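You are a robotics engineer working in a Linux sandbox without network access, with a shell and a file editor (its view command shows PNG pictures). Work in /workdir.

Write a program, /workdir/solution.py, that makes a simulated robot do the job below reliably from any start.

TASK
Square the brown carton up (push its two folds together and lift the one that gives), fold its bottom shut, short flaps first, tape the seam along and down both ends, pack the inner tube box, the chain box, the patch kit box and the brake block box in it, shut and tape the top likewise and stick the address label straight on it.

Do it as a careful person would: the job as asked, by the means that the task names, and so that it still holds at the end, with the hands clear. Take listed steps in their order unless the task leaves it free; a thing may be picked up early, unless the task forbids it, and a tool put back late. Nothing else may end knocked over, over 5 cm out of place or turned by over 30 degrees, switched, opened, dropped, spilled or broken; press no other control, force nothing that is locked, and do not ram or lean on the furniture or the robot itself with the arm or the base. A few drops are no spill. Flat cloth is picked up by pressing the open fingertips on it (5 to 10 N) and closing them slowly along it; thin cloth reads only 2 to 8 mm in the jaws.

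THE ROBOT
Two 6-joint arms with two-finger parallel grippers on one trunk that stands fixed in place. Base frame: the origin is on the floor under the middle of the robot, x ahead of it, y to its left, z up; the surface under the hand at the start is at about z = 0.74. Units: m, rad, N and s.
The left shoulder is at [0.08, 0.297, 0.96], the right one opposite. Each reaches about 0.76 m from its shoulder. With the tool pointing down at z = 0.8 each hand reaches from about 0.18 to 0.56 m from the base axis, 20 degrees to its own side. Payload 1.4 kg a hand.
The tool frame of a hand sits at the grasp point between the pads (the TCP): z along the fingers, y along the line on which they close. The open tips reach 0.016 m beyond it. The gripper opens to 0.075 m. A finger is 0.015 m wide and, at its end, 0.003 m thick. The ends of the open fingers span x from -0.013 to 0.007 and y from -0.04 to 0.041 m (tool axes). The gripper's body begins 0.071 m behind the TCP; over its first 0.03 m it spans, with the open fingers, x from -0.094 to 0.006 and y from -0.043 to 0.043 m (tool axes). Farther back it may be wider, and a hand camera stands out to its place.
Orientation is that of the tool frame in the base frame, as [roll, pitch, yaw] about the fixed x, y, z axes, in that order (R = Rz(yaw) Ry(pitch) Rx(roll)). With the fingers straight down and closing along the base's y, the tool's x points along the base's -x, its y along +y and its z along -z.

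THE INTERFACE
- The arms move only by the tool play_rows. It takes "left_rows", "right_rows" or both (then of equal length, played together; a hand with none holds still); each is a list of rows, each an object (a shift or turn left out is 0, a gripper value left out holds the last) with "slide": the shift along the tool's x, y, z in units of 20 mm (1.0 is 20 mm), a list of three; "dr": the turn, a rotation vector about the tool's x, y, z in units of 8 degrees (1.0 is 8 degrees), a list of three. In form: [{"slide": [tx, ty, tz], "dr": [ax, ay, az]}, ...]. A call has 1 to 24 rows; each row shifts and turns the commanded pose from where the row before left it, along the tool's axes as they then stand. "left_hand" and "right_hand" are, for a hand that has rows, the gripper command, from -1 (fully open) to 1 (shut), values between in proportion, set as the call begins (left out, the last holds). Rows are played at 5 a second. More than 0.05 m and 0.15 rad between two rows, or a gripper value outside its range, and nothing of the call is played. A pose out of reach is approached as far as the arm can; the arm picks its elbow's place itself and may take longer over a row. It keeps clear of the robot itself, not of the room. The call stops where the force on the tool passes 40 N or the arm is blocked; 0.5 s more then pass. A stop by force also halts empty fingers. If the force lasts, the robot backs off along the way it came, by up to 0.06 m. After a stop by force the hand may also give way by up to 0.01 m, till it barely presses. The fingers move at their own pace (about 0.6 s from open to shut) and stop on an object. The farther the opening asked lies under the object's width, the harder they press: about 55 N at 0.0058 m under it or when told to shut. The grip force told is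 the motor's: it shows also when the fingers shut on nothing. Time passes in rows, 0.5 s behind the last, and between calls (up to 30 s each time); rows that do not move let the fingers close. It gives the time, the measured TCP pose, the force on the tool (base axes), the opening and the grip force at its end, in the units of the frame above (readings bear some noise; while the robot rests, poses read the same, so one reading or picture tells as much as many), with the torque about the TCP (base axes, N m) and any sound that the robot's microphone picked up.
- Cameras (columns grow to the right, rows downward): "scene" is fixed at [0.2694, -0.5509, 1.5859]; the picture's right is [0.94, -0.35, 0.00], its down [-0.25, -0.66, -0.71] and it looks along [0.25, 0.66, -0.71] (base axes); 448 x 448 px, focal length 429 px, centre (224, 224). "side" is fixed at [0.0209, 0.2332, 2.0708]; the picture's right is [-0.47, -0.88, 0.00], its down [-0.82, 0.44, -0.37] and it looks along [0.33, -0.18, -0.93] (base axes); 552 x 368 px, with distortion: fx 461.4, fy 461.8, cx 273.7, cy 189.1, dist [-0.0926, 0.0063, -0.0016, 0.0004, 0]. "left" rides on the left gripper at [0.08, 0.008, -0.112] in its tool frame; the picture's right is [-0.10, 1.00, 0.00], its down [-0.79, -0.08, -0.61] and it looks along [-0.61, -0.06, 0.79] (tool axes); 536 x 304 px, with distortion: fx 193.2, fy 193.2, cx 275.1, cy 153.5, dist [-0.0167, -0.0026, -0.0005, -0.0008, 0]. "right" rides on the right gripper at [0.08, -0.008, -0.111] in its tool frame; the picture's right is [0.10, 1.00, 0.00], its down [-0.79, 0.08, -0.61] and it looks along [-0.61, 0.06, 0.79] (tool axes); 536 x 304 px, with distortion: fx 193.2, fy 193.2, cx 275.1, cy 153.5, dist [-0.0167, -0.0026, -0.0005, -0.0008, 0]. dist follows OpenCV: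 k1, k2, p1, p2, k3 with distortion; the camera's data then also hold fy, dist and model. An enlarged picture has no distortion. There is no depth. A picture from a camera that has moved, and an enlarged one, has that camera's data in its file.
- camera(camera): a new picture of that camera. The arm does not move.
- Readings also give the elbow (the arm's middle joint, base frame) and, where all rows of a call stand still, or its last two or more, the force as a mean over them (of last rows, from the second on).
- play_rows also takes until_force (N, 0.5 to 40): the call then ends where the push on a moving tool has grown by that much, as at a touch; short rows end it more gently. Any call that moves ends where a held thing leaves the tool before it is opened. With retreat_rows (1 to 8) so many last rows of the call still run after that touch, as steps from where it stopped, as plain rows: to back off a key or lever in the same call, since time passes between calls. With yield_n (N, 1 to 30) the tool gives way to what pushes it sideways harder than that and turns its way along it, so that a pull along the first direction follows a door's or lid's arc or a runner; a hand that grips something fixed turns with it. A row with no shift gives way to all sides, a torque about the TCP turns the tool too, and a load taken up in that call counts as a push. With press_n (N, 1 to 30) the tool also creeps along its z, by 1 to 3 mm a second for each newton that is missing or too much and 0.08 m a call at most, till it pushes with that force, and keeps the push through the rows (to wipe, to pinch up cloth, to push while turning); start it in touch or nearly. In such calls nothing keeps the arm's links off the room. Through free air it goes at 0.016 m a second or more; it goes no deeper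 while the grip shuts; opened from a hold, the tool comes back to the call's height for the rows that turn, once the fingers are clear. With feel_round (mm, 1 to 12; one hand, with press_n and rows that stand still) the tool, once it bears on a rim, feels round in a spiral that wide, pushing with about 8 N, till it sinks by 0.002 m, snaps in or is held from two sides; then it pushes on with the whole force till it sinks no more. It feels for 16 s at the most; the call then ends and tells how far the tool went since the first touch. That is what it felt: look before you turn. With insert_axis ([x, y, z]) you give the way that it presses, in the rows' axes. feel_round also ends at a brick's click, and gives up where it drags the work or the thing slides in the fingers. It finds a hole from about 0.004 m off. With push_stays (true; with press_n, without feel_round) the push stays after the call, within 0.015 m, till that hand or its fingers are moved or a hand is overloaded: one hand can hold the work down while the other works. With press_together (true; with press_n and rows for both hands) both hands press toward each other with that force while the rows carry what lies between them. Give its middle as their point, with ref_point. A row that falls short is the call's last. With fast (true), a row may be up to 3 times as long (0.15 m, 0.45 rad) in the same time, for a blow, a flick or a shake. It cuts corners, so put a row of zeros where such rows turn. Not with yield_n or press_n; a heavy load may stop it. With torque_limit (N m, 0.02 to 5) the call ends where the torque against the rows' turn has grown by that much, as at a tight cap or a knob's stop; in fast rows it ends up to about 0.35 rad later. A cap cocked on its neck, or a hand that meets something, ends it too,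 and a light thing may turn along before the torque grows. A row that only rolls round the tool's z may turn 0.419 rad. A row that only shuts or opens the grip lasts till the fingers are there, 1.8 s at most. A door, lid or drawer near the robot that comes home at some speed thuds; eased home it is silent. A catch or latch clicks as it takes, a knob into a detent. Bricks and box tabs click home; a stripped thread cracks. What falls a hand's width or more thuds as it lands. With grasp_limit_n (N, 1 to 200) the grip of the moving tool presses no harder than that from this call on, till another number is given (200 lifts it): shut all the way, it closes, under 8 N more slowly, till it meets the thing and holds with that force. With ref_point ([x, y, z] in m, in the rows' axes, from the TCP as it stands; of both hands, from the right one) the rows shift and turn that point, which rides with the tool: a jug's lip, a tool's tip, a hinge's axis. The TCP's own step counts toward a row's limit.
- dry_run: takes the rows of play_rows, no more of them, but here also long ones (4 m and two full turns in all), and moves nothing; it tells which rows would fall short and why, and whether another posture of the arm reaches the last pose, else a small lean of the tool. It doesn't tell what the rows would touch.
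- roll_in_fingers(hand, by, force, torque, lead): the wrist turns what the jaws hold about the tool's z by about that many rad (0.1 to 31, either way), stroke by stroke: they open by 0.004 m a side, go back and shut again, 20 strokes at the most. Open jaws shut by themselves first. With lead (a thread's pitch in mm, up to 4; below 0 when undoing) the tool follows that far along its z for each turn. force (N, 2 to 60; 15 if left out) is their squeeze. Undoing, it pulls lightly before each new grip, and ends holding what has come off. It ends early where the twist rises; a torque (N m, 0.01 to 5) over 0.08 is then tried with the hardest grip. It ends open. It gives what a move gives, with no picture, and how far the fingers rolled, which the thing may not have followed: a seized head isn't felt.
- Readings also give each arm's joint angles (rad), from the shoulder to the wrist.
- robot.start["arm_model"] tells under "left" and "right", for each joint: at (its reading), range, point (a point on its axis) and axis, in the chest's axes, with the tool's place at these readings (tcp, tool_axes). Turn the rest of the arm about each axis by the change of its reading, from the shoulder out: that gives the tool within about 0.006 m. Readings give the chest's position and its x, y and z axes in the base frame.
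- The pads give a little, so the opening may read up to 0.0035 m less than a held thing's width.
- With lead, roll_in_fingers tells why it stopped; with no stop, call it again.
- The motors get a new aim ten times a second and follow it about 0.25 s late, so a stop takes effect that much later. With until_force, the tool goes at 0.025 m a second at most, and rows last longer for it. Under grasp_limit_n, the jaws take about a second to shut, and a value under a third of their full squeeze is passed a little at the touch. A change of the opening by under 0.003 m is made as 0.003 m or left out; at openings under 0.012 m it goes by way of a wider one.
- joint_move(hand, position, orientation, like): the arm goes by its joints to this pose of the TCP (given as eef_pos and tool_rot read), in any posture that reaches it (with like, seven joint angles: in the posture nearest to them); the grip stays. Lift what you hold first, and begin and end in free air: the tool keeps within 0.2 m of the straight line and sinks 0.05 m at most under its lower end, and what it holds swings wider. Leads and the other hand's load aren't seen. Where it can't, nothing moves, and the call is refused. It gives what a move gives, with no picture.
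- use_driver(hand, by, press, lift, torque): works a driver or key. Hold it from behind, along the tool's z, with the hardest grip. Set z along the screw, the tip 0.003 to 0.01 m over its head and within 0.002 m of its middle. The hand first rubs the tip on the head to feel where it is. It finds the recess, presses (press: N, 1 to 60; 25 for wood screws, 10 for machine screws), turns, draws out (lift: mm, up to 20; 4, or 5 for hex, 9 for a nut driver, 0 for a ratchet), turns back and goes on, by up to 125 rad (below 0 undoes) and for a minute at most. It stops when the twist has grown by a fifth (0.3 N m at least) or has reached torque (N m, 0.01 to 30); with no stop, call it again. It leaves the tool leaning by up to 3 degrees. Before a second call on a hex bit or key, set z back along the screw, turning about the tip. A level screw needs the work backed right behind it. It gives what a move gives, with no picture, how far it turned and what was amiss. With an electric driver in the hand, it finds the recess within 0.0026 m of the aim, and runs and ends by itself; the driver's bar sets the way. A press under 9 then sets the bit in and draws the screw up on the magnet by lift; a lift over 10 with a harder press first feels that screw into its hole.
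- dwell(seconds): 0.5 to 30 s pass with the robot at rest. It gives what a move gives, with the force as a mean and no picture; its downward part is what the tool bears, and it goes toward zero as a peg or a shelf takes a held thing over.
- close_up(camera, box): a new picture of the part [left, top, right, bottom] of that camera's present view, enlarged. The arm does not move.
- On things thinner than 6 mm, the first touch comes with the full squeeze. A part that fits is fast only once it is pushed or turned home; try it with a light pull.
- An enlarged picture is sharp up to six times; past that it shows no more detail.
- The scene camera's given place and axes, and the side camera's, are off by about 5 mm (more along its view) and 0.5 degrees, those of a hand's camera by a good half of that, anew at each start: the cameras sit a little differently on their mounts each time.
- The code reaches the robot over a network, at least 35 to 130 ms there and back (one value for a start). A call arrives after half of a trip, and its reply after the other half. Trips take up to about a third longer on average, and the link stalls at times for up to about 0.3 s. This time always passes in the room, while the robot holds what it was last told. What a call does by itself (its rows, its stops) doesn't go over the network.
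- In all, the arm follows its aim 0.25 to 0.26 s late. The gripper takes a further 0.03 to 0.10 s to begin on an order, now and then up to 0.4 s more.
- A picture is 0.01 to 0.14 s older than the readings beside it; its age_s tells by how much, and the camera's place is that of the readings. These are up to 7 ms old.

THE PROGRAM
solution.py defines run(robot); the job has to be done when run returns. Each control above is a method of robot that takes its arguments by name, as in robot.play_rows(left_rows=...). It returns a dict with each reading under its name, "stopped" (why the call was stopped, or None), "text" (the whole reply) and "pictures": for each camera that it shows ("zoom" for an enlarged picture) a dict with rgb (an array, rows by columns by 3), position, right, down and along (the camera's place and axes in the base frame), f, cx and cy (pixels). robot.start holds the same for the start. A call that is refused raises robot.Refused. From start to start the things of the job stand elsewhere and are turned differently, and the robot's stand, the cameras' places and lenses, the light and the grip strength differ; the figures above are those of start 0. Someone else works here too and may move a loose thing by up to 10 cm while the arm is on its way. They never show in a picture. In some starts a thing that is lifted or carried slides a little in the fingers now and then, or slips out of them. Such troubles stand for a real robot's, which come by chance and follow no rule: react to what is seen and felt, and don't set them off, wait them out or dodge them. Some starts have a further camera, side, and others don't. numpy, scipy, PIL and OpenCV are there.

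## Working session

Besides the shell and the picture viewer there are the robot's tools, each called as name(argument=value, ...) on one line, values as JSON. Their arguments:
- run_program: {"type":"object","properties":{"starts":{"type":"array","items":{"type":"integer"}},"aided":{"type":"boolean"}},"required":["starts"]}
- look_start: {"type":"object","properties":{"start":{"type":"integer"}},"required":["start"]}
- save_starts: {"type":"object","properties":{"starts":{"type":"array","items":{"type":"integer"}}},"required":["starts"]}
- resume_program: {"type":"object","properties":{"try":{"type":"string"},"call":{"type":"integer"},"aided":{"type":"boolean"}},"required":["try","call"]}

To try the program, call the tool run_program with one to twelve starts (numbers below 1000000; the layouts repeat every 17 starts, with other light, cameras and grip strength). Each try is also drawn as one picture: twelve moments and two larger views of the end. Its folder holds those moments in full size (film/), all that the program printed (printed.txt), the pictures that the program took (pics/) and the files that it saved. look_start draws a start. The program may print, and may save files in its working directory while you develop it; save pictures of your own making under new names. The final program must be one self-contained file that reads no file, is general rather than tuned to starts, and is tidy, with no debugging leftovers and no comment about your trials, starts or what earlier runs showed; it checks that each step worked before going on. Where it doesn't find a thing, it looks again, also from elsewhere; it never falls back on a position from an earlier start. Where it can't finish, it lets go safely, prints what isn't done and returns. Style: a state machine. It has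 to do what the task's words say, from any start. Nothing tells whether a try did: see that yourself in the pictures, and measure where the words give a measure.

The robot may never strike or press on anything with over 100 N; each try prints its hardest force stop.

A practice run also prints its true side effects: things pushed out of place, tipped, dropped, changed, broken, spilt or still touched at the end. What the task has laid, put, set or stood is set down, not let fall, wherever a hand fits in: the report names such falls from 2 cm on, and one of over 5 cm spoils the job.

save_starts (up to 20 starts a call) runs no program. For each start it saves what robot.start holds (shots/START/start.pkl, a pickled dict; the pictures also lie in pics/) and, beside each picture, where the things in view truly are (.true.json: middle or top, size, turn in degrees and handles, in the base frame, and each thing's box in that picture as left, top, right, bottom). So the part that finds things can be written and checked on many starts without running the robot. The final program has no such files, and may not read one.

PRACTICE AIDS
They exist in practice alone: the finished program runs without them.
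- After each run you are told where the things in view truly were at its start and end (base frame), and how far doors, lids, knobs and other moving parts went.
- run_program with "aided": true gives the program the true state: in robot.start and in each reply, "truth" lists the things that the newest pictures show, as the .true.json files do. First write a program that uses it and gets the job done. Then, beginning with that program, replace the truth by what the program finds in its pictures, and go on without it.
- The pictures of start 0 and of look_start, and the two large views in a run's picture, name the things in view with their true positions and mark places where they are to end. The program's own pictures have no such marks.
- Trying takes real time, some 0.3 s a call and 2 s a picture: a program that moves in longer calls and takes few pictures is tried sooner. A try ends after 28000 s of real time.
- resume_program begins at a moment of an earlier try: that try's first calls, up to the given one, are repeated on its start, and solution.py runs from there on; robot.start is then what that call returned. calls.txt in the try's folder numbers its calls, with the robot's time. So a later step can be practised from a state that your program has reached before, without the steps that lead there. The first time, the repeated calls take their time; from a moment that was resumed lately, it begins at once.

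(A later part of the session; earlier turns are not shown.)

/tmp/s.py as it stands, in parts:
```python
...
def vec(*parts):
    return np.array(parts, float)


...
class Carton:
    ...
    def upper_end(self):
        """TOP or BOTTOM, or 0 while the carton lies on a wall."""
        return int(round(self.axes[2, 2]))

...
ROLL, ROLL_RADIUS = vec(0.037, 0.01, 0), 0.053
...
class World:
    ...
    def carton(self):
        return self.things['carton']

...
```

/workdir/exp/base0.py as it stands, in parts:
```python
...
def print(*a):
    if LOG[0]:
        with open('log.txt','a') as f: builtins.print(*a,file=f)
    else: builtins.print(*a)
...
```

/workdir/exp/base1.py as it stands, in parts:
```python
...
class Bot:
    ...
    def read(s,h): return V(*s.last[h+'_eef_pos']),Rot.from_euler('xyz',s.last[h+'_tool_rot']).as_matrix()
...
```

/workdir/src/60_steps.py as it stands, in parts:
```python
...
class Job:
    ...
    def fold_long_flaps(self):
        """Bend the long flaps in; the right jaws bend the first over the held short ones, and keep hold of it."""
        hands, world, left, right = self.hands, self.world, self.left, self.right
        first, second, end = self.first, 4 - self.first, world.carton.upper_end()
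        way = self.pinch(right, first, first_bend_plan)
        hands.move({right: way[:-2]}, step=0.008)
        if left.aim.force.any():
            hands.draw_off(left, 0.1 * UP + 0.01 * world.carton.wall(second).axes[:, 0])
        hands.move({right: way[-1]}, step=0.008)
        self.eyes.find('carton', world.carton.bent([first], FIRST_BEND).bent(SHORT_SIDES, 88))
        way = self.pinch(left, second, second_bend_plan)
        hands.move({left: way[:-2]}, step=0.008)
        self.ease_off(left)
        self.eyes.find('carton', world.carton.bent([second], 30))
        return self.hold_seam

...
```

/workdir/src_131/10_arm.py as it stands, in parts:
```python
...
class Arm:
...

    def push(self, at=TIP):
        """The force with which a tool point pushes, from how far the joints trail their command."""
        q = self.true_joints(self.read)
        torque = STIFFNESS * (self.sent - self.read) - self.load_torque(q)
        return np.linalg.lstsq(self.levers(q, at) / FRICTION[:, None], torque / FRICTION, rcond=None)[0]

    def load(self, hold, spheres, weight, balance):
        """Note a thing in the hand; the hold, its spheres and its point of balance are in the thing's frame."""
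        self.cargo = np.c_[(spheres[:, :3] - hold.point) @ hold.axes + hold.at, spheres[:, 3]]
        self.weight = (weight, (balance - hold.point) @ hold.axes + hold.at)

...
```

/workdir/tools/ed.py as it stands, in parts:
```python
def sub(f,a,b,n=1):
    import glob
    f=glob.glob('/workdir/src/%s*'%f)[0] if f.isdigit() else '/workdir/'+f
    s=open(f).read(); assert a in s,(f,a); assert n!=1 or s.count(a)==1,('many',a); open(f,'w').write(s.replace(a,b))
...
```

```bash
cd /workdir; grep -n "push(" exp/*.py tools/mock.py | cut -c1-120 | head -5; grep -n "ROLL_RADIUS\|FRICTION" src/*.py exp/dev.py exp/aid.py tools/mock.py | cut -c1-140; cat src/20_things.py; cat src/50_vision.py
```

```text
exp/dev.py:52:    return '%s %s err %s dq %s F %s w %.4f'%(arm.name[0],m.point,np.round((m.point-arm.aim.point)*1e3).ast
exp/dev.py:117:    f=C.wall(side); m=arm.measured(arm.aim.at); return '%s az %.0f lean %.0f F %.1f'%(np.round((m.point-f
exp/e15.py:25:        H.move({L:pl[i],R:pr[i]},step=.006); c=D.tell('at %d'%angles[i]); log('      ',inflap(c,0,BOTTOM,L
exp/e16.py:33:            out.append('%d/%d (%.0fN)'%((c1.centre+c1.axes@c0.axes.T@(m0-c0.centre)-m0)@d*1e3,(m1-m0)@d*1e
exp/e17.py:23:            c1=tc(); m1=L.measured(a.at).point; F=L.push(a.at)
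src/10_arm.py:8:FRICTION = vec(1.2, 2.0, 2.0, 0.3, 0.2, 0.2)         # N m
src/10_arm.py:140:        return np.linalg.lstsq(self.levers(q, at) / FRICTION[:, None], torque / FRICTION, rcond=None)[0]
src/20_things.py:156:ROLL, ROLL_RADIUS = vec(0.037, 0.01, 0), 0.053
# ---------------------------------------------------------------- the things on the table

Block = namedtuple('Block', 'centre axes half margin', defaults=(0.0,))

BOARD = 0.0035                  # thickness of the card
LENGTH, WIDTH = 0.22, 0.16      # of the carton, inside
FLAP = 0.0795
SET = 0.55                      # the part of its bend that a flap keeps once it is let go
SHORT_SIDES, LONG_SIDES = (0, 2), (1, 3)
TOP, BOTTOM = 1, -1


class Carton:
    """Four walls hinged into a tube, with a flap at both ends of each.

    Its x axis runs along the long walls and its z axis from bottom to top. The sides are
    numbered round z from the short wall at +x. The corner angle is 0 when flat, 90 when square.
    """

    def __init__(self, centre, axes, corner, flaps=None):
        self.centre, self.axes, self.corner = centre, axes, corner
        self.flaps = dict(flaps or {(side, end): 0.0 for side in range(4) for end in (TOP, BOTTOM)})

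    def changed(self, centre=None, axes=None, corner=None, flaps=()):
        return Carton(self.centre if centre is None else centre, self.axes if axes is None else axes,
                      self.corner if corner is None else corner, {**self.flaps, **dict(flaps)})

    def wall(self, side):
        """A wall as a block whose x axis points outward and whose z axis points to the top."""
        slant = heading(180 - self.corner)
        if side in SHORT_SIDES:
            middle, out, half = LENGTH / 2 * AHEAD, np.cross(slant, UP), vec(BOARD / 2, WIDTH / 2, 0.047)
        else:
            middle, out, half = WIDTH / 2 * slant, LEFT, vec(BOARD / 2, LENGTH / 2, 0.0507)
        sign = 1 if side < 2 else -1
        return Block(self.centre + sign * self.axes @ (middle + BOARD / 2 * out),
                     self.axes @ axes_from(UP, sign * out), half)

    def hinge(self, side, end):
        wall = self.wall(side)
        return wall.centre + end * wall.half[2] * wall.axes[:, 2]

    def flap(self, side, end, angle=None):
        """A flap as a block whose x axis points out of its outer face and whose z axis to its free edge."""
        wall = self.wall(side)
        axes = axes_from(end * wall.axes[:, 2], wall.axes[:, 0])
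        axes = axes @ turn(LEFT, -(self.flaps[side, end] if angle is None else angle))
        return Block(self.hinge(side, end) + FLAP / 2 * axes[:, 2], axes,
                     vec(BOARD / 2, wall.half[1] - 0.002, FLAP / 2))

    def upper_flaps(self, sides):
        return [self.flap(side, self.upper_end()) for side in sides]

    def blocks(self):
        return [self.wall(side) for side in range(4)] + [self.flap(*key) for key in self.flaps]

    def corners(self):
        return np.vstack([corners_of(block) for block in self.blocks()])

    def resting(self, gap=0.0):
        """The same carton with its lowest point this far over the table."""
        return self.changed(self.centre + (TABLE + gap - self.corners()[:, 2].min()) * UP)

    def at(self, place, course):
        """The same carton slid to a place on the table and turned so that it runs along this bearing."""
        return self.changed(vec(*place[:2], self.centre[2]), turn(UP, course - self.course()) @ self.axes)

    def tipped(self, angle):
        return self.changed(axes=turn(self.along(), angle) @ self.axes).resting()

    def toward(self, goal, part):
        return self.at(self.centre + (goal.centre - self.centre) * part,
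                       self.course() + wrap(goal.course() - self.course()) * part)

    def bent(self, sides, angle):
        """The same carton with these of its upper flaps at another angle."""
        return self.changed(flaps={(side, self.upper_end()): angle for side in sides})

    def squared(self):
        """The standing carton once its short flaps have pushed it square; both pairs of walls give alike."""
        return self.changed(axes=self.axes @ turn(UP, (90 - self.corner) / 2), corner=90) if self.upper_end() else self

    def course(self):
        return bearing(self.along()) % 360

    def left_side(self):
        """The short side that is nearer to the left arm."""
        return 0 if self.axes[:, 0] @ heading(110) > 0 else 2

    def side_of(self, arm):
        """The short side that is nearer to an arm."""
        return self.left_side() if arm.side > 0 else 2 - self.left_side()

    def along(self):
        """The direction of the long walls, toward the left arm."""
        return unit(self.axes[:, 0] * vec(1, 1, 0)) * (1 - self.left_side())

    def upper_end(self):
        """TOP or BOTTOM, or 0 while the carton lies on a wall."""
        return int(round(self.axes[2, 2]))

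    def is_loose(self):
        """Whether no flap is bent in far enough to keep the walls square."""
        return max(self.flaps.values()) < 35

    def is_askew(self):
        """Whether the walls are so far from square that the short flaps would jam against the long ones."""
        return self.is_loose() and abs(self.corner - 90) > 9

    def is_shut(self, angle=80):
        """Whether the carton stands with both upper long flaps bent in by more than this."""
        return self.upper_end() and min(self.flaps[side, self.upper_end()] for side in LONG_SIDES) > angle

    def lid(self):
        """The outer face of the upper end once that is shut, with x along the seam."""
        return Block(self.centre + (0.0507 + BOARD / 2) * UP, axes_from(UP, self.along()),
                     vec(LENGTH / 2 + BOARD, WIDTH / 2 + BOARD, 0))

    def floor(self):
        """The inside of the shut bottom of the upright carton, with x along the seam."""
        return Block(vec(*self.centre[:2], TABLE + 2 * BOARD), self.lid().axes, vec(LENGTH / 2, WIDTH / 2, 0))

    def holds(self, point):
        """Whether a point lies in or over the upright carton."""
        floor = self.floor()
        return self.upper_end() == TOP and all((np.abs((point - floor.centre) @ floor.axes) < floor.half + 0.012)[:2])


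def corners_of(block):
    return block.centre + (np.stack(grid(*[(-1, 1)] * 3), -1) * block.half) @ block.axes.T


def face_area(block):
    return 4 * np.sort(block.half)[1:].prod()


def moved(thing, old, new):
    """A block that has gone along with something as that went from its old pose to its new one."""
    change = new.axes @ old.axes.T
    return thing._replace(centre=new.centre + change @ (thing.centre - old.centre), axes=change @ thing.axes)


def between(a, b, part):
    """The pose that lies this part of the way from one pose to another."""
    return Block(a.centre + (b.centre - a.centre) * part, a.axes @ rotation(rotation_vector(a.axes.T @ b.axes) * part), ZERO)


def apart(a, b):
    """About how far the edges of a thing lie apart in two of its poses."""
    return norm(a.centre - b.centre) + 0.1 * angle_between(a.axes, b.axes)


# The tape gun's frame: x from the handle toward the roller, z along the roller.
GUN_HALF = vec(0.1535, 0.0625, 0.029)
GUN_WEIGHT = 2.2
ROLL, ROLL_RADIUS = vec(0.037, 0.01, 0), 0.053
ROLLER, ROLLER_RADIUS = vec(0.1415, -0.0495, 0), 0.012
HANDLE, HANDLE_HALF = vec(-0.088, -0.017, 0), vec(0.064, 0.011, 0.014)
GUN_SPHERES = np.array([[*(ROLL + 0.028 * heading(angle)), 0.027] for angle in range(0, 360, 60)]
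                       + [[-0.135, -0.017, 0, 0.02], [-0.1, -0.017, 0, 0.02], [0.11, -0.03, 0, 0.024]]
                       + [[*(ROLLER + side * UP), ROLLER_RADIUS] for side in (-0.02, 0.02)])

# The boxes, as they are to lie in the frame of the carton's floor: two stacks of two.
SLOTS = {'inner tube box': Block(vec(-0.053, 0, 0.021), np.eye(3), vec(0.055, 0.026, 0.021)),
         'chain box': Block(vec(0.062, 0, 0.015), np.eye(3), vec(0.044, 0.027, 0.015)),
         'patch kit box': Block(vec(-0.06, 0, 0.054), np.eye(3), vec(0.034, 0.02, 0.012)),
         'brake block box': Block(vec(0.059, 0, 0.045), np.eye(3), vec(0.03, 0.021, 0.015))}
BOX_WEIGHTS = dict(zip(SLOTS, (1.3, 2.5, 0.3, 0.5)))

# The label's frame: x along its long side, from the end that stands out of the feeder.
LABEL_HALF, LABEL_HEIGHT = vec(0.057, 0.038, 0.0002), TABLE + 0.075
LABEL_SPHERES = np.array([[x, y, z, 0.022] for x, z in ((-0.02, 0), (0.015, -0.04)) for y in (-0.02, 0.02)])
FEEDER_HALF, SIGN_HALF = vec(0.059, 0.06, 0.036), vec(0.002, 0.21, 0.16)

LEVEL = np.eye(3)
ORIGIN = Block(ZERO, LEVEL, ZERO)
TABLE_SIZE = vec(0.65, 1.2)
TABLE_TOP = Block(vec(0.7, 0, TABLE - 0.1), LEVEL, vec(0.7, 1, 0.1), 0.003)
TRUNK = [Block(vec(0.02, 0, 0.825), LEVEL, vec(0.137, 0.45, 0.027), 0.015),
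         Block(vec(0.02, 0, 0.875), LEVEL, vec(0.1, 0.37, 0.03), 0.015),
         Block(vec(-0.05, 0, 1.2), LEVEL, vec(0.027, 0.027, 0.5), 0.02)]
# Where things may stand before anything has been looked at: on the table, at its back and at its ends.
UNSEEN = TRUNK + [TABLE_TOP._replace(margin=0.1), Block(vec(0.8, 0, TABLE), LEVEL, vec(0.22, 1, 0.23)),
                  Block(vec(0.7, 0.49, 1), LEVEL, vec(0.5, 0.1, 1)), Block(vec(0.7, -0.65, 1), LEVEL, vec(0.5, 0.1, 1))]


def gun_blocks(gun):
    parts = [Block(ROLL, turn(UP, angle), vec(0.05, 0.029, 0.029), 0.003) for angle in (0, 60, 120)]
    parts += [Block(vec(0.11, -0.028, 0), turn(UP, -30), vec(0.052, 0.018, 0.029), 0.003),
              Block(HANDLE, LEVEL, HANDLE_HALF, 0.002)]
    return [moved(part, ORIGIN, gun) for part in parts]


def load_of(name, thing):
    """Spheres that fill a carried thing, its weight, and its point of balance."""
    if name == 'gun':
        return GUN_SPHERES, GUN_WEIGHT, ROLL
    if name == 'label':
        return LABEL_SPHERES, 0, ZERO
    return np.c_[corners_of(ORIGIN._replace(half=thing.half - 0.008)), np.full(8, 0.012)], BOX_WEIGHTS[name], ZERO


def blocks_of(name, thing):
    if name == 'carton':
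        return thing.blocks()
    return gun_blocks(thing) if name == 'gun' else [thing._replace(margin=0.01 if name == 'sign' else 0.004)]


class World:
    """Where the things on the table were last seen, by name; what is held, packed or stuck on is left out."""

    def __init__(self):
        self.things = {}
        self.slots = dict(SLOTS)
        self.walls = []
        self.table_edge = None

    @property
    def carton(self):
        return self.things['carton']

    def changed(self, name, thing):
        """The world as it would be with one thing at another pose."""
        world = copy(self)
        world.things = {**self.things, name: thing}
        return world

    def roll_over(self, name):
        """Note that a box lies on another of its long faces than was thought; it is then packed that way."""
        box, slot = self.things[name], self.slots[name]
        half, rise = box.half[[0, 2, 1]], (box.half[1] - box.half[2]) * UP
        self.things[name] = box._replace(centre=box.centre + rise, half=half)
        for other, above in self.slots.items():
            if above.centre[0] * slot.centre[0] > 0 and above.centre[2] > slot.centre[2]:
                self.slots[other] = above._replace(centre=above.centre + 2 * rise)
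        self.slots[name] = slot._replace(centre=slot.centre + rise, half=half)

    def screens(self, *names):
        """What may hide these things from a camera."""
        return TRUNK + [block for name, thing in self.things.items() if name not in names for block in blocks_of(name, thing)]

    def all_but(self, *names):
        """The obstacles on and round the table, without these things."""
        return self.walls + self.screens(*names)

    def clutter(self):
        return self.all_but('carton')

    def around(self):
        return [TABLE_TOP] + self.clutter()

    def everything(self):
        return [TABLE_TOP] + self.all_but()

    def has_room_for(self, carton, gap=0.012):
        """Whether the carton would stand firmly on the table and clear of everything else."""
        lattice = np.stack(grid((0,), np.linspace(-1, 1, 9), np.linspace(-1, 1, 4)), -1)
        points = np.vstack([block.centre + (lattice * block.half) @ block.axes.T for block in carton.blocks()])
        return carton.centre[0] > self.table_edge + 0.075 and clearance(points, 0, self.clutter()) > gap


# ---------------------------------------------------------------- pictures

# Colours as (warmth, greenness, lightness); the first two count from the card's, the last from the table's.
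PALETTE = {'card': (0, 0, 0.1), 'wood': (-0.23, -0.02, 0), 'plaster': (-0.35, -0.04, 0.25),
           'white': (-0.42, -0.05, 0.7), 'dark': (-0.42, -0.05, -0.6), 'blue': (-1.05, -0.09, -0.1),
           'green': (-0.45, 0.33, 0), 'yellow': (0.5, 0.32, 0), 'red': (0.4, -0.37, 0),
           'tape': (0.42, 0.06, 0), 'orange': (0.72, -0.03, 0.1)}

Look = namedtuple('Look', 'parts evidence creased printed', defaults=(False, False))
Look.__doc__ = "How a thing shows: its blocks at a pose, and how much each colour speaks for it."
Edges = namedtuple('Edges', 'index pixels across share')
Edges.__doc__ = 'Which edge points of a model were found, where, and what share of its outline they make up.'


def evidence(**weights):
    return vec(*[weights.get(name, -1) for name in PALETTE])


def colours_of(rgb):
    red, green, blue = np.moveaxis(np.log(cv2.GaussianBlur(np.float32(rgb), (0, 0), 0.7) + 8), -1, 0)
    return np.stack([red - blue, green - (red + blue) / 2, (red + green + blue) / 3], -1)


def tint_of(colours):
    """The colour of card to a camera, from where the peaks of card, wood and grey things lie."""
    warmth = max(np.arange(0.3, 0.68, 0.01), key=lambda card: sum(
        np.sum(np.abs(colours[:, 0] - card - PALETTE[name][0]) < 0.03) ** 0.5 for name in ('card', 'wood', 'dark')))
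    return np.median(colours[np.abs(colours[:, 0] - warmth) < 0.05], 0) * vec(1, 1, 0)


def depths(origins, rays, blocks):
    """How far along each ray the first of the blocks lies."""
    shape, nearest = rays.shape[:-1], np.full(rays.size // 3, np.inf)
    origins, rays = (np.float32(part).reshape(-1, 3).T for part in (origins, rays))
    for block in blocks:
        centre, axes, half = np.float32(block.centre)[:, None], np.float32(block.axes.T), np.float32(block.half)[:, None]
        slope = 1 / (axes @ rays + 1e-12)
        middle, spread = axes @ (centre - origins) * slope, half * np.abs(slope)
        enter, leave = (middle - spread).max(0), (middle + spread).min(0)
        nearest = np.where((enter > 0) & (enter < leave), np.minimum(enter, nearest), nearest)
    return nearest.reshape(shape)


@lru_cache(maxsize=None)
def edge_pattern(half):
    """Points on the longer edges of a block, each followed by the direction of its edge."""
    rows, spacing = [], np.clip(max(half) / 8, 0.006, 0.03)
    for axis in np.flatnonzero(np.array(half) > 0.004):
        count = int(np.ceil(2 * half[axis] / spacing))
        points = np.stack(grid((2 * np.arange(count) + 1) / count - 1, (-1, 1), (-1, 1)), -1)
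        rows += [[*point, *LEVEL[axis]] for point in np.roll(points, axis, 1) * half]
    return np.array(rows)


def edges_of(blocks):
    patterns = [(block, edge_pattern(tuple(block.half))) for block in blocks]
    return (np.vstack([block.centre + pattern[:, :3] @ block.axes.T for block, pattern in patterns]),
            np.vstack([pattern[:, 3:] @ block.axes.T for block, pattern in patterns]))


def pose_in(data):
    return Block(vec(*data['position']), axes_from(vec(*data['along']), vec(*data['right'])), ZERO)


class Camera:
    """The scene camera, or the one on an arm's hand."""

    def __init__(self, name, data, arm=None):
        self.name, self.arm = name, arm
        self.mount = arm and moved(pose_in(data), Block(*arm.chain(arm.read)[:2], ZERO), ORIGIN)
        self.error = np.zeros(6)    # shift and turn on its mount
        self.tint = None


class Picture:
    """A picture, where it was taken from, and what of it the arms hide."""

    STRIDE = 4

    def __init__(self, camera, data, hands):
        self.camera, arm = camera, camera.arm
        self.focal, self.middle = vec(data['f'], data.get('fy', data['f'])), vec(data['cx'], data['cy']) - 0.5
        lens = np.r_[np.c_[np.diag(self.focal), self.middle], [UP]]
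        self.colours = colours_of(cv2.undistort(data['rgb'], lens, np.array(data.get('dist', np.zeros(5)))))
        self.size = vec(*self.colours.shape[1::-1])
        self.given = pose_in(data)
        self.reading = arm and arm.joints(*moved(ORIGIN, camera.mount, self.given)[:2])
        self.place()
        self.lattice = np.stack(grid(*(np.arange(0, size, self.STRIDE) for size in self.size)), -1)
        self.arms = self.arm_depths(hands)
        self.shares = self.image = self.outline = self.cover = None

    def place(self):
        """Work out the camera's true pose from the present calibration."""
        camera, pose = self.camera, self.given
        if camera.arm:
            pose = moved(camera.mount, ORIGIN, Block(*camera.arm.aim_of(camera.arm.true_joints(self.reading))[:3]))
        self.pose = moved(Block(camera.error[:3], rotation(camera.error[3:]), ZERO), ORIGIN, pose)

    def project(self, points):
        local = (points - self.pose.centre) @ self.pose.axes
        return self.middle + self.focal * local[..., :2] / np.maximum(local[..., 2:], 1e-3), local[..., 2]

    def rays(self, pixels):
        return ((pixels - self.middle) / self.focal) @ self.pose.axes[:, :2].T + self.pose.axes[:, 2]

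    def depths(self, pixels, blocks):
        return depths(self.pose.centre, self.rays(pixels), blocks)

    def arm_depths(self, hands):
        rays, nearest = self.rays(self.lattice), np.full(len(self.lattice), 9.0)
        length = norm(rays)
        for arm in hands.arms:
            centres, radii = arm.spheres(arm.true_joints(arm.read), hands.width(arm))
            for centre, radius in zip(centres - self.pose.centre, radii + 0.005):
                along = rays @ centre / length
                inside = radius ** 2 - centre @ centre + along ** 2
                enter = (along - np.sqrt(np.abs(inside))) / length
                nearest = np.where((inside > 0) & (enter > 0.02), np.minimum(enter, nearest), nearest)
        return nearest

    def attend(self, look, others):
        """Get ready to look for a thing that these other blocks may hide."""
        if self.shares is None:
            colours = self.colours - np.float32(self.camera.tint)
            colours[..., 2] -= np.median(np.r_[colours[np.abs(colours[..., 0] + 0.17) < 0.13][::7, 2], 4.6])
            colours = np.moveaxis(colours, -1, 0)
            gaps = np.stack([sum((weight * (part - value)) ** 2 for part, value, weight in zip(colours, colour, (1, 1.5, 0.2)))
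                             for colour in PALETTE.values()])
            self.shares = (gaps + 1e-4) ** -2
            self.shares /= self.shares.sum(0)
        self.image = np.tensordot(np.float32(look.evidence), self.shares, 1)
        self.outline = self.image + 0.6 * look.printed * self.shares[list(PALETTE).index('white')]
        self.cover = np.minimum(self.arms, self.depths(self.lattice, others))

    def shows(self, pixels, depth):
        cell = np.clip(np.rint(pixels / self.STRIDE), 0, (self.size - 1) // self.STRIDE).astype(int)
        cover = self.cover.reshape(int(np.ceil(self.size[0] / self.STRIDE)), -1)[cell[..., 0], cell[..., 1]]
        return (depth > 0.02) & (depth < cover) & np.all((pixels > 1) & (pixels < self.size - 2), -1)

    @staticmethod
    def sample(image, pixels):
        return cv2.remap(image, np.float32(pixels), None, cv2.INTER_LINEAR, borderMode=cv2.BORDER_REPLICATE)

    def evidence_at(self, points):
        pixels, depth = self.project(points)
        return self.sample(self.image, pixels) * self.shows(pixels, depth)

    def votes(self):
        return self.image[::self.STRIDE, ::self.STRIDE].T.ravel()

    def explained(self, blocks, centre, moves, count=60):
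        """For each shift and turn of the blocks, the share of the pixels of their colour that they cover."""
        pixels = self.lattice[(self.votes() > 0.6) & (self.cover > self.project(centre)[1])]
        if len(pixels) < count:
            return 0
        back = turn(UP, moves[:, 2])
        rays = self.rays(np.random.default_rng(0).choice(pixels, count)) @ back
        origins = centre + (self.pose.centre - centre - moves[:, None] * vec(1, 1, 0)) @ back
        return np.isfinite(depths(origins + 0 * rays, rays, blocks)).mean(1)

    def agreement(self, blocks, point):
        """The areas within the blocks' outline that speak for and against them, as if they lay at this point."""
        votes = self.votes()[self.depths(self.lattice, blocks) < self.cover]
        depth = max(self.project(point)[1], 0.6 * norm(point - self.pose.centre))
        return vec(votes[votes > 0].sum(), -votes[votes < 0].sum()) * (self.STRIDE * depth / self.focal[0]) ** 2

    def edges_in_view(self, points, ways, blocks):
        """Which of the blocks' edge points show, their pixels and depths, and the directions along and across them."""
        pixels, depth = self.project(points)
        index = np.flatnonzero(self.shows(pixels, depth) & (depth < self.depths(pixels, blocks) + 0.002))
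        along = unit(self.project(points[index] + 1e-3 * ways[index])[0] - pixels[index] + 1e-9)
        return index, pixels[index], depth[index], along, along[:, ::-1] * vec(1, -1)

    def sharpness(self, flap, blocks):
        """By how much the lightness steps more at the free edges of a flap than it would by chance."""
        points, ways = edges_of([flap])
        free = (points - flap.centre) @ flap.axes[:, 2] > -FLAP / 4
        index, pixels, depth, along, across = self.edges_in_view(points[free], ways[free], blocks)
        if not len(index):
            return 0
        places = np.outer(np.maximum(0.005 * self.focal[0] / depth, 3.5), np.linspace(-1, 1, 7))
        lines = pixels[:, None] + places[..., None] * across[:, None]
        light = np.mean([self.sample(self.colours[..., 2], lines + side * along[:, None]) for side in np.linspace(-3, 3, 5)], 0)
        return np.sum(np.tanh(np.abs(light[:, 2:] - light[:, :-2]).max(1) / 0.25) - 0.45)

    def match(self, blocks, reach, creased):
        """Find the blocks' edges in the picture, within a reach (in metres) of where they should be."""
        index, pixels, depth, along, across = self.edges_in_view(*edges_of(blocks), blocks)
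        if not len(index):
            return Edges(index, pixels, across, 0)
        before, behind = (np.isfinite(self.depths(pixels + side * across, blocks)) for side in (-1, 1))
        outward, radius = before * 1.0 - behind, np.maximum(reach * self.focal[0] / depth, 3.5)
        places = np.linspace(-1.4, 1.4, 43)
        lines = pixels[:, None] + (radius[:, None] * places)[..., None] * across[:, None]
        offsets = places[:, None] - places[6:-6]
        kernel = -offsets * np.exp(-(offsets / 0.22) ** 2)
        kernel /= np.abs(kernel).sum(0) / 2

        def steps(image):
            return np.mean([self.sample(image, lines + side * along[:, None]) for side in (-1.5, 0, 1.5)], 0) @ kernel

        light = np.tanh(np.abs(steps(self.colours[..., 2])) / 0.25)
        strength = np.maximum(outward[:, None] * steps(self.outline), 0) * (0.6 + light)
        strength += light * (outward == 0)[:, None] * (creased and reach < 0.013)
        best = np.argmax(strength * (1 - 0.4 * places[6:-6] ** 2), 1)
        near = strength ** 4 * (np.abs(np.arange(31) - best[:, None]) <= 2) + 1e-12
        found = (strength[np.arange(len(best)), best] > 0.3) & (best > 0) & (best < 30)
        pixels = pixels + (radius * (near @ places[6:-6]) / near.sum(1))[:, None] * across
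        return Edges(index[found], pixels[found], (across * depth[:, None] / self.focal[0])[found],
                     np.count_nonzero(outward[found]) / (np.count_nonzero(outward) + 5))


def fit(model, spread, pictures, reaches, creased):
    """The parameters at which the edges of a model's blocks lie on those in the pictures.

    The spread tells how far each parameter is likely to be from zero.
    """
    x, moves = np.zeros(np.count_nonzero(spread)), np.diag(spread)[spread > 0]

    def misses(x):
        points = edges_of(model(x @ moves))[0]
        return np.concatenate([dot(picture.project(points[edges.index])[0] - edges.pixels, edges.across)
                               for picture, edges in zip(pictures, found)])

    for reach in reaches:
        blocks = model(x @ moves)
        found = [picture.match(blocks, reach, creased) for picture in pictures]
        miss, step = misses(x), 0 * x
        slopes = np.array([(misses(x + 0.01 * way) - miss) / 0.01 for way in np.eye(len(x))])
        for scale in reach * vec(1, 0.5, 0.25, 0.25, 0.25):
            weight = 0.25 / (scale ** 2 + (miss + step @ slopes) ** 2)
            step = np.linalg.solve(slopes * weight @ slopes.T + np.eye(len(x)), -slopes * weight @ miss - x)
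        x = x + step
    return x @ moves
```

```bash
cd /workdir/tools; python3 - <<'EOF'
from ed import *
s=open('../src/10_arm.py').read(); i=s.index('    def push(self'); j=s.index('    def load(self')
import textwrap
open('../exp/dev.py','a').write('\nFRICTION = vec(1.2, 2.0, 2.0, 0.3, 0.2, 0.2)\n'+textwrap.dedent(s[i:j])+'Arm.push=push\n')
sub('10',s[i:j],'')
sub('10','FRICTION = vec(1.2, 2.0, 2.0, 0.3, 0.2, 0.2)         # N m\n','')
sub('20','ROLL, ROLL_RADIUS = vec(0.037, 0.01, 0), 0.053','ROLL = vec(0.037, 0.01, 0)')
sub('60','first, second, end = self.first, 4 - self.first, world.carton.upper_end()','first, second = self.first, 4 - self.first')
EOF
cat > wrap.py <<'EOF'
import glob,io,tokenize,ast
W=120
for f in sorted(glob.glob('/workdir/src/*.py')):
    src=open(f).read(); ref=ast.dump(ast.parse(src)); skip=set()
    while True:
        L=src.split('\n'); long=[i for i,l in enumerate(L) if len(l)>W and l not in skip]
        if not long: break
        i=long[0]; st=[]; c=[]; toks=list(tokenize.generate_tokens(io.StringIO(src).readline))
        for k,t in enumerate(toks):
            if t.start[0]>i+1: break
            if t.start[0]==i+1 and st and t.start[1]>len(L[i])-len(L[i].lstrip()):
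                ind=st[-1]+1; rest=len(L[i])-t.start[1]
                kind=0 if t.string in('for',) else 0.2 if toks[k-1].string==',' else 0.3 if t.string in('if','else','and','or') else 0.6 if t.string in '+-&|' and t.string and L[i][t.end[1]]==' ' else None
                if toks[k-1].string==',' and ' in ' in L[i][t.start[1]:] and L[i][:t.start[1]].rfind(' for ')>L[i][:t.start[1]].rfind(' in '): kind=None
                if kind is not None and t.type!=tokenize.COMMENT and t.type!=tokenize.NL and t.start[1]<=W and ind+rest<=W and rest>12: c.append((len(st)+kind-t.start[1]/400,t.start[1],ind))
            if t.type==tokenize.OP and t.string in '([{': st.append(t.start[1])
            if t.type==tokenize.OP and t.string in ')]}': st.pop()
        if not c: skip.add(L[i]); print('SKIP',f[13:15],L[i].strip()); continue
        _,col,ind=min(c); L[i:i+1]=[L[i][:col].rstrip(),' '*ind+L[i][col:]]; src='\n'.join(L)
        if ind>66: print('FAR ',f[13:15],L[i].strip(),'//',L[i+1].strip())
    assert ast.dump(ast.parse(src))==ref; open(f,'w').write(src)
EOF
cp -r ../src ../src_132; python3 wrap.py
```

```text
SKIP 35 # The left fingertips' way, as (push, gap behind, gap above); they climb the rising wall so as not to catch on the table.
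FAR  35 cost = np.min(here + gun_costs(world, arm, place, GUN_HOLDS)) + gun_costs(world, arm, place, // TAPING_HOLDS).mean()
FAR  35 if options[0][2].min() > 10 and x > world.table_edge + 0.06 and clearance(corners_of(pose), 0, // blocks[1:]) > 0.02:
SKIP 35 """An arm's way to draw a box over the table with the fingertips, toward where the jaws can take it; and that place."""
SKIP 35 """What those of some steps cost together that are a tight fit or worse; each step is a function that gives its cost."""
SKIP 55 """The standing carton with each upper flap that shows at the angle which the pictures favour, whatever was expected."""
FAR  55 arm.offset, arm.shift = part[:6], part[6:] + arm.chain(taught).position - arm.chain(taught // + part[:6]).position
FAR  55 scene_spread, hand_spread = np.r_[0.006, 0.006, 0.01, [0.5 * DEG] * 3], np.r_[0.003, 0.003, 0.006, // [0.3 * DEG] * 3]
SKIP 55 """Find a thing where it is expected or was last seen, or near there, without moving; a surprise takes more proof."""
SKIP 55 """At which of its spots tape is to be seen; the hands look where need be, clear of flaps that may have risen."""
SKIP 60 """The cost from which work is put off until the carton stands better; a tight fit will do if shifting does not help."""
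SKIP 60 If that look shows the thing, or the parts of it that are to be gripped, somewhere else, the aims are planned anew.
SKIP 60 """The aims that take a hand out of the open carton, or ease one that is close to something back along its fingers."""
FAR  60 away = 0.015 * unit(here.point - carton.centre) + 0.01 * UP - 0.035 * here.axes[:, // 2] * (arm not in self.held)
SKIP 60 """Press the carton flat and slide it, if need be, to where both hands get at its folds; tell if it fell short."""
FAR  60 way, = self.approach('carton', lambda carton: {arm: best_of([plan(self.world, arm, carton, side, others)], // 'bend a flap')},
SKIP 60 """Roll on along the seam and down the left end wall, where the left hand braces the carton, and tear the tape off."""
FAR  60 way, = self.approach('carton', lambda carton: {right: best_of([dab_plan(world, right, label(), along)], // 'press the label')}, 0)
```

```bash
cd /workdir; diff -r src_132 src | grep '^>' | cut -c3- | sed 's/^ *//' | paste -d'~' - - | awk -F'~' '{print NR": "substr($1,length($1)-44) " // " $2}' | cut -c1-130
```

```text
1: lock(a.centre + (b.centre - a.centre) * part, // a.axes @ rotation(rotation_vector(a.axes.T @ b.axes) * part), ZERO)
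2: g in self.things.items() if name not in names // for block in blocks_of(name, thing)]
3: s[(joint_slack(arm.reading_for(stops)) > 0.1) // & (length(stops, arm.solve(arm.aim_of(stops))) < 1e-6)]
4: t, push, lean = (left_fold, -push[0] * AHEAD, // 52 if corner > 93 else 35) if arm.side > 0 else (right_fold, push, 24)
5: = [fold_aim(left, there, spot, 106, 0, *gaps) // for gaps in [(0.004, 0.014), (0.09, 0.08), (0.15, 0.17)]]
6: are, square.at(WORK_SPOT, WORK_COURSE), tip), // 20 * TIGHT) / 4
7: inge(side, end)) @ sharp) * sharp, aim.force) // for aim in way], cost
8: , 0] * (angle >= carton.flaps[side, end] - 3) // for side, flap in zip(LONG_SIDES, flaps))
9: world.around() + carton.blocks()[:4], cost, // taping if angle == 90 else others if angle < 70 else None))
10: return choose(arm, // [Stage(Aim(hold.point + part * way, turn(hold.axes[:, 1], min(1, 2 * part) * swivel) @ hold.axes),
11: , 0, 0), (WALL_RUN + 0.045, -0.02, 56, 0, 0), // (WALL_RUN + 0.05, 0.045, 60, 0, 0)]
12: 1, -4.5), (0.06, ROLLER_RADIUS, 45, 1, -4.5), // (0.085, ROLLER_RADIUS, slope, 0.5, -4)]
13: -1), (WALL_RUN + beyond, 0.003, slope, 0, 0), // (WALL_RUN + beyond, -0.015, slope, 0, 0)]
14: y_cost(loaded, [roller_aim(hold, lid, *place) // for place in [TAPE_BEFORE] + TAPE_UP + TAPE_CLIMB[:4] + TAPE_OVER], blocks)
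15: end(((hold, slope, swept(loaded, way[3:-3])), // start + way_cost(loaded, way, blocks) + 0.02 * abs(slope)))
16: e, GUN_HOLDS)) + gun_costs(world, arm, place, // TAPING_HOLDS).mean()
17: rm.side * floor.axes[:, 0]), at_height(0.15), // shifted(laid, FEEL_FROM * UP), laid]
18: dge + 0.06 and clearance(corners_of(pose), 0, // blocks[1:]) > 0.02:
19: e._replace(centre=home.centre + vec(x, y, 0)) // for x, y in zip(*grid(*[np.arange(-0.12, 0.13, 0.04)] * 2))]
20: return best_of([(place, // 50 * apart(place, home) + UNFIT * (place.centre[0] < min(home.centre[0], world.table_edge + 0.07))
21: ove * UP, -UP, STEEP, force), world.around(), // 2 * (1 + STEEP[:, 2, 2]), others)
22: return self.reply['stopped'] or ' '.join(line // for line in self.reply['text'].splitlines() if 'out of reach' in line)
23: tre, axes, half = np.float32(block.centre)[:, // None], np.float32(block.axes.T), np.float32(block.half)[:, None]
24:  np.stack([sum((weight * (part - value)) ** 2 // for part, value, weight in zip(colours, colour, (1, 1.5, 0.2)))
25: lours[..., 2], lines + side * along[:, None]) // for side in np.linspace(-3, 3, 5)], 0)
26: LOOKS = {'carton': Look(Carton.blocks, // evidence(card=1, tape=1, dark=0, white=0, red=0, orange=0, yellow=0, green=0, blue=0
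27:  + bend, 90 if key[0] in LONG_SIDES else 130) // for (key, angle), bend in zip(thing.flaps.items(), bends)})
28: s = np.array([blocks[i].centre - guess.centre // + blocks[i].axes @ (blocks[i].half * np.sin(random.uniform(-1.3, 1.3, 3)))
29: eras = {None: Camera('scene', data['scene']), // **{arm: Camera(arm.name, data[arm.name], arm) for arm in hands.arms}}
30: arm.chain(taught).position - arm.chain(taught // + part[:6]).position
31:  [0.5 * DEG] * 3], np.r_[0.003, 0.003, 0.006, // [0.3 * DEG] * 3]
32: self.hands.travel(arm, arm.raised(), // [block for block in UNSEEN if clearance(*arm.spheres(arm.read), [block]) > 0])
33: , things['carton'].centre[1], TABLE + 0.131), // turn(LEFT, 35), SIGN_HALF)
34: LABEL_HEIGHT), LEVEL, LABEL_HALF)], pictures, // vec(0.05, 0.05, 180))
35: TABLE_SIZE / 0.005).astype(int), np.float32), // cv2.TM_CCORR)
36: sighting = self.sight(name, guesses, // self.glance(guesses[0].centre, 0.28 if name in ('carton', 'gun') else 0.17))
37: g.trusted(0.25 if surprise > 0.008 else 0.08, // 0.15 if surprise > 0.03 and name == 'carton' else 0.6):
38: return locate_held(arm, name, holds, thing, // self.glance(pose_held(arm, hold, thing).centre, 2 * thing.half[0]), others)
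39: .r_[(point - guess.centre)[:2], np.zeros(4)]) // for guess in guesses],
40: elf.fold_again if min(carton.flaps[side, end] // for side in SHORT_SIDES) > 78 else self.fold_short_flaps
41: undone = [f'shutting and taping the {name}' // for end, name in ((BOTTOM, 'bottom'), (TOP, 'top')) if end not in self.taped]
42:  self.unpacked * (carton.upper_end() == TOP), // TOP in self.taped)
43: on.centre) + 0.01 * UP - 0.035 * here.axes[:, // 2] * (arm not in self.held)
44: n_costs(self.world, self.right, gun, holds)), // 'take the gun'), gun)
45: return pose, cost + (cost < UNFIT // and squaring_plan(world, arms, opened(slid_along(pose, CREEP), 28))[1] / 2)
46: * arm.side * flat.along() + 0.005 * UP, flat, // opened(goal, 2),
47:  (0.75 - arm.side / 4))], 'slide the carton') // for arm in arms}
48: goal = self.work_place(carton.tipped(tip), // lambda pose: carrying_cost(world, self.hands.arms, carton, pose, tip))
49: oal = self.work_place(world.carton.squared(), // lambda pose: truing_plan(world, hands.arms, world.carton, pose)[1])
50: ruing_plan(world, hands.arms, carton, goal)], // 'square the carton'),
51: plan(self.world, arm, carton, side, others)], // 'bend a flap')},
52: t: [shifted(aim, lid.axes @ shift, aim.force) // for aim in self.rolling(*places)]}, step=0.007)
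53: d, *self.hands.arms, self.world.carton.lid(), // [self.held[self.right].hold])],
54: self.take_gun(TAPING_HOLDS, // costs + 0.1 * np.minimum(maximum_filter1d(costs, 3), TIGHT))    # the hold may come out askew
55: ands.arms, arm, name) for arm in hands.arms], // f'fetch the {name}')
56: rm, carton, name, stack([hold]), 0.004)[0])], // f'pack the {name}')}
57: ton), 0.035, hands.spheres_of_other(right))], // 'press the label')
58: _of([dab_plan(world, right, label(), along)], // 'press the label')}, 0)
```

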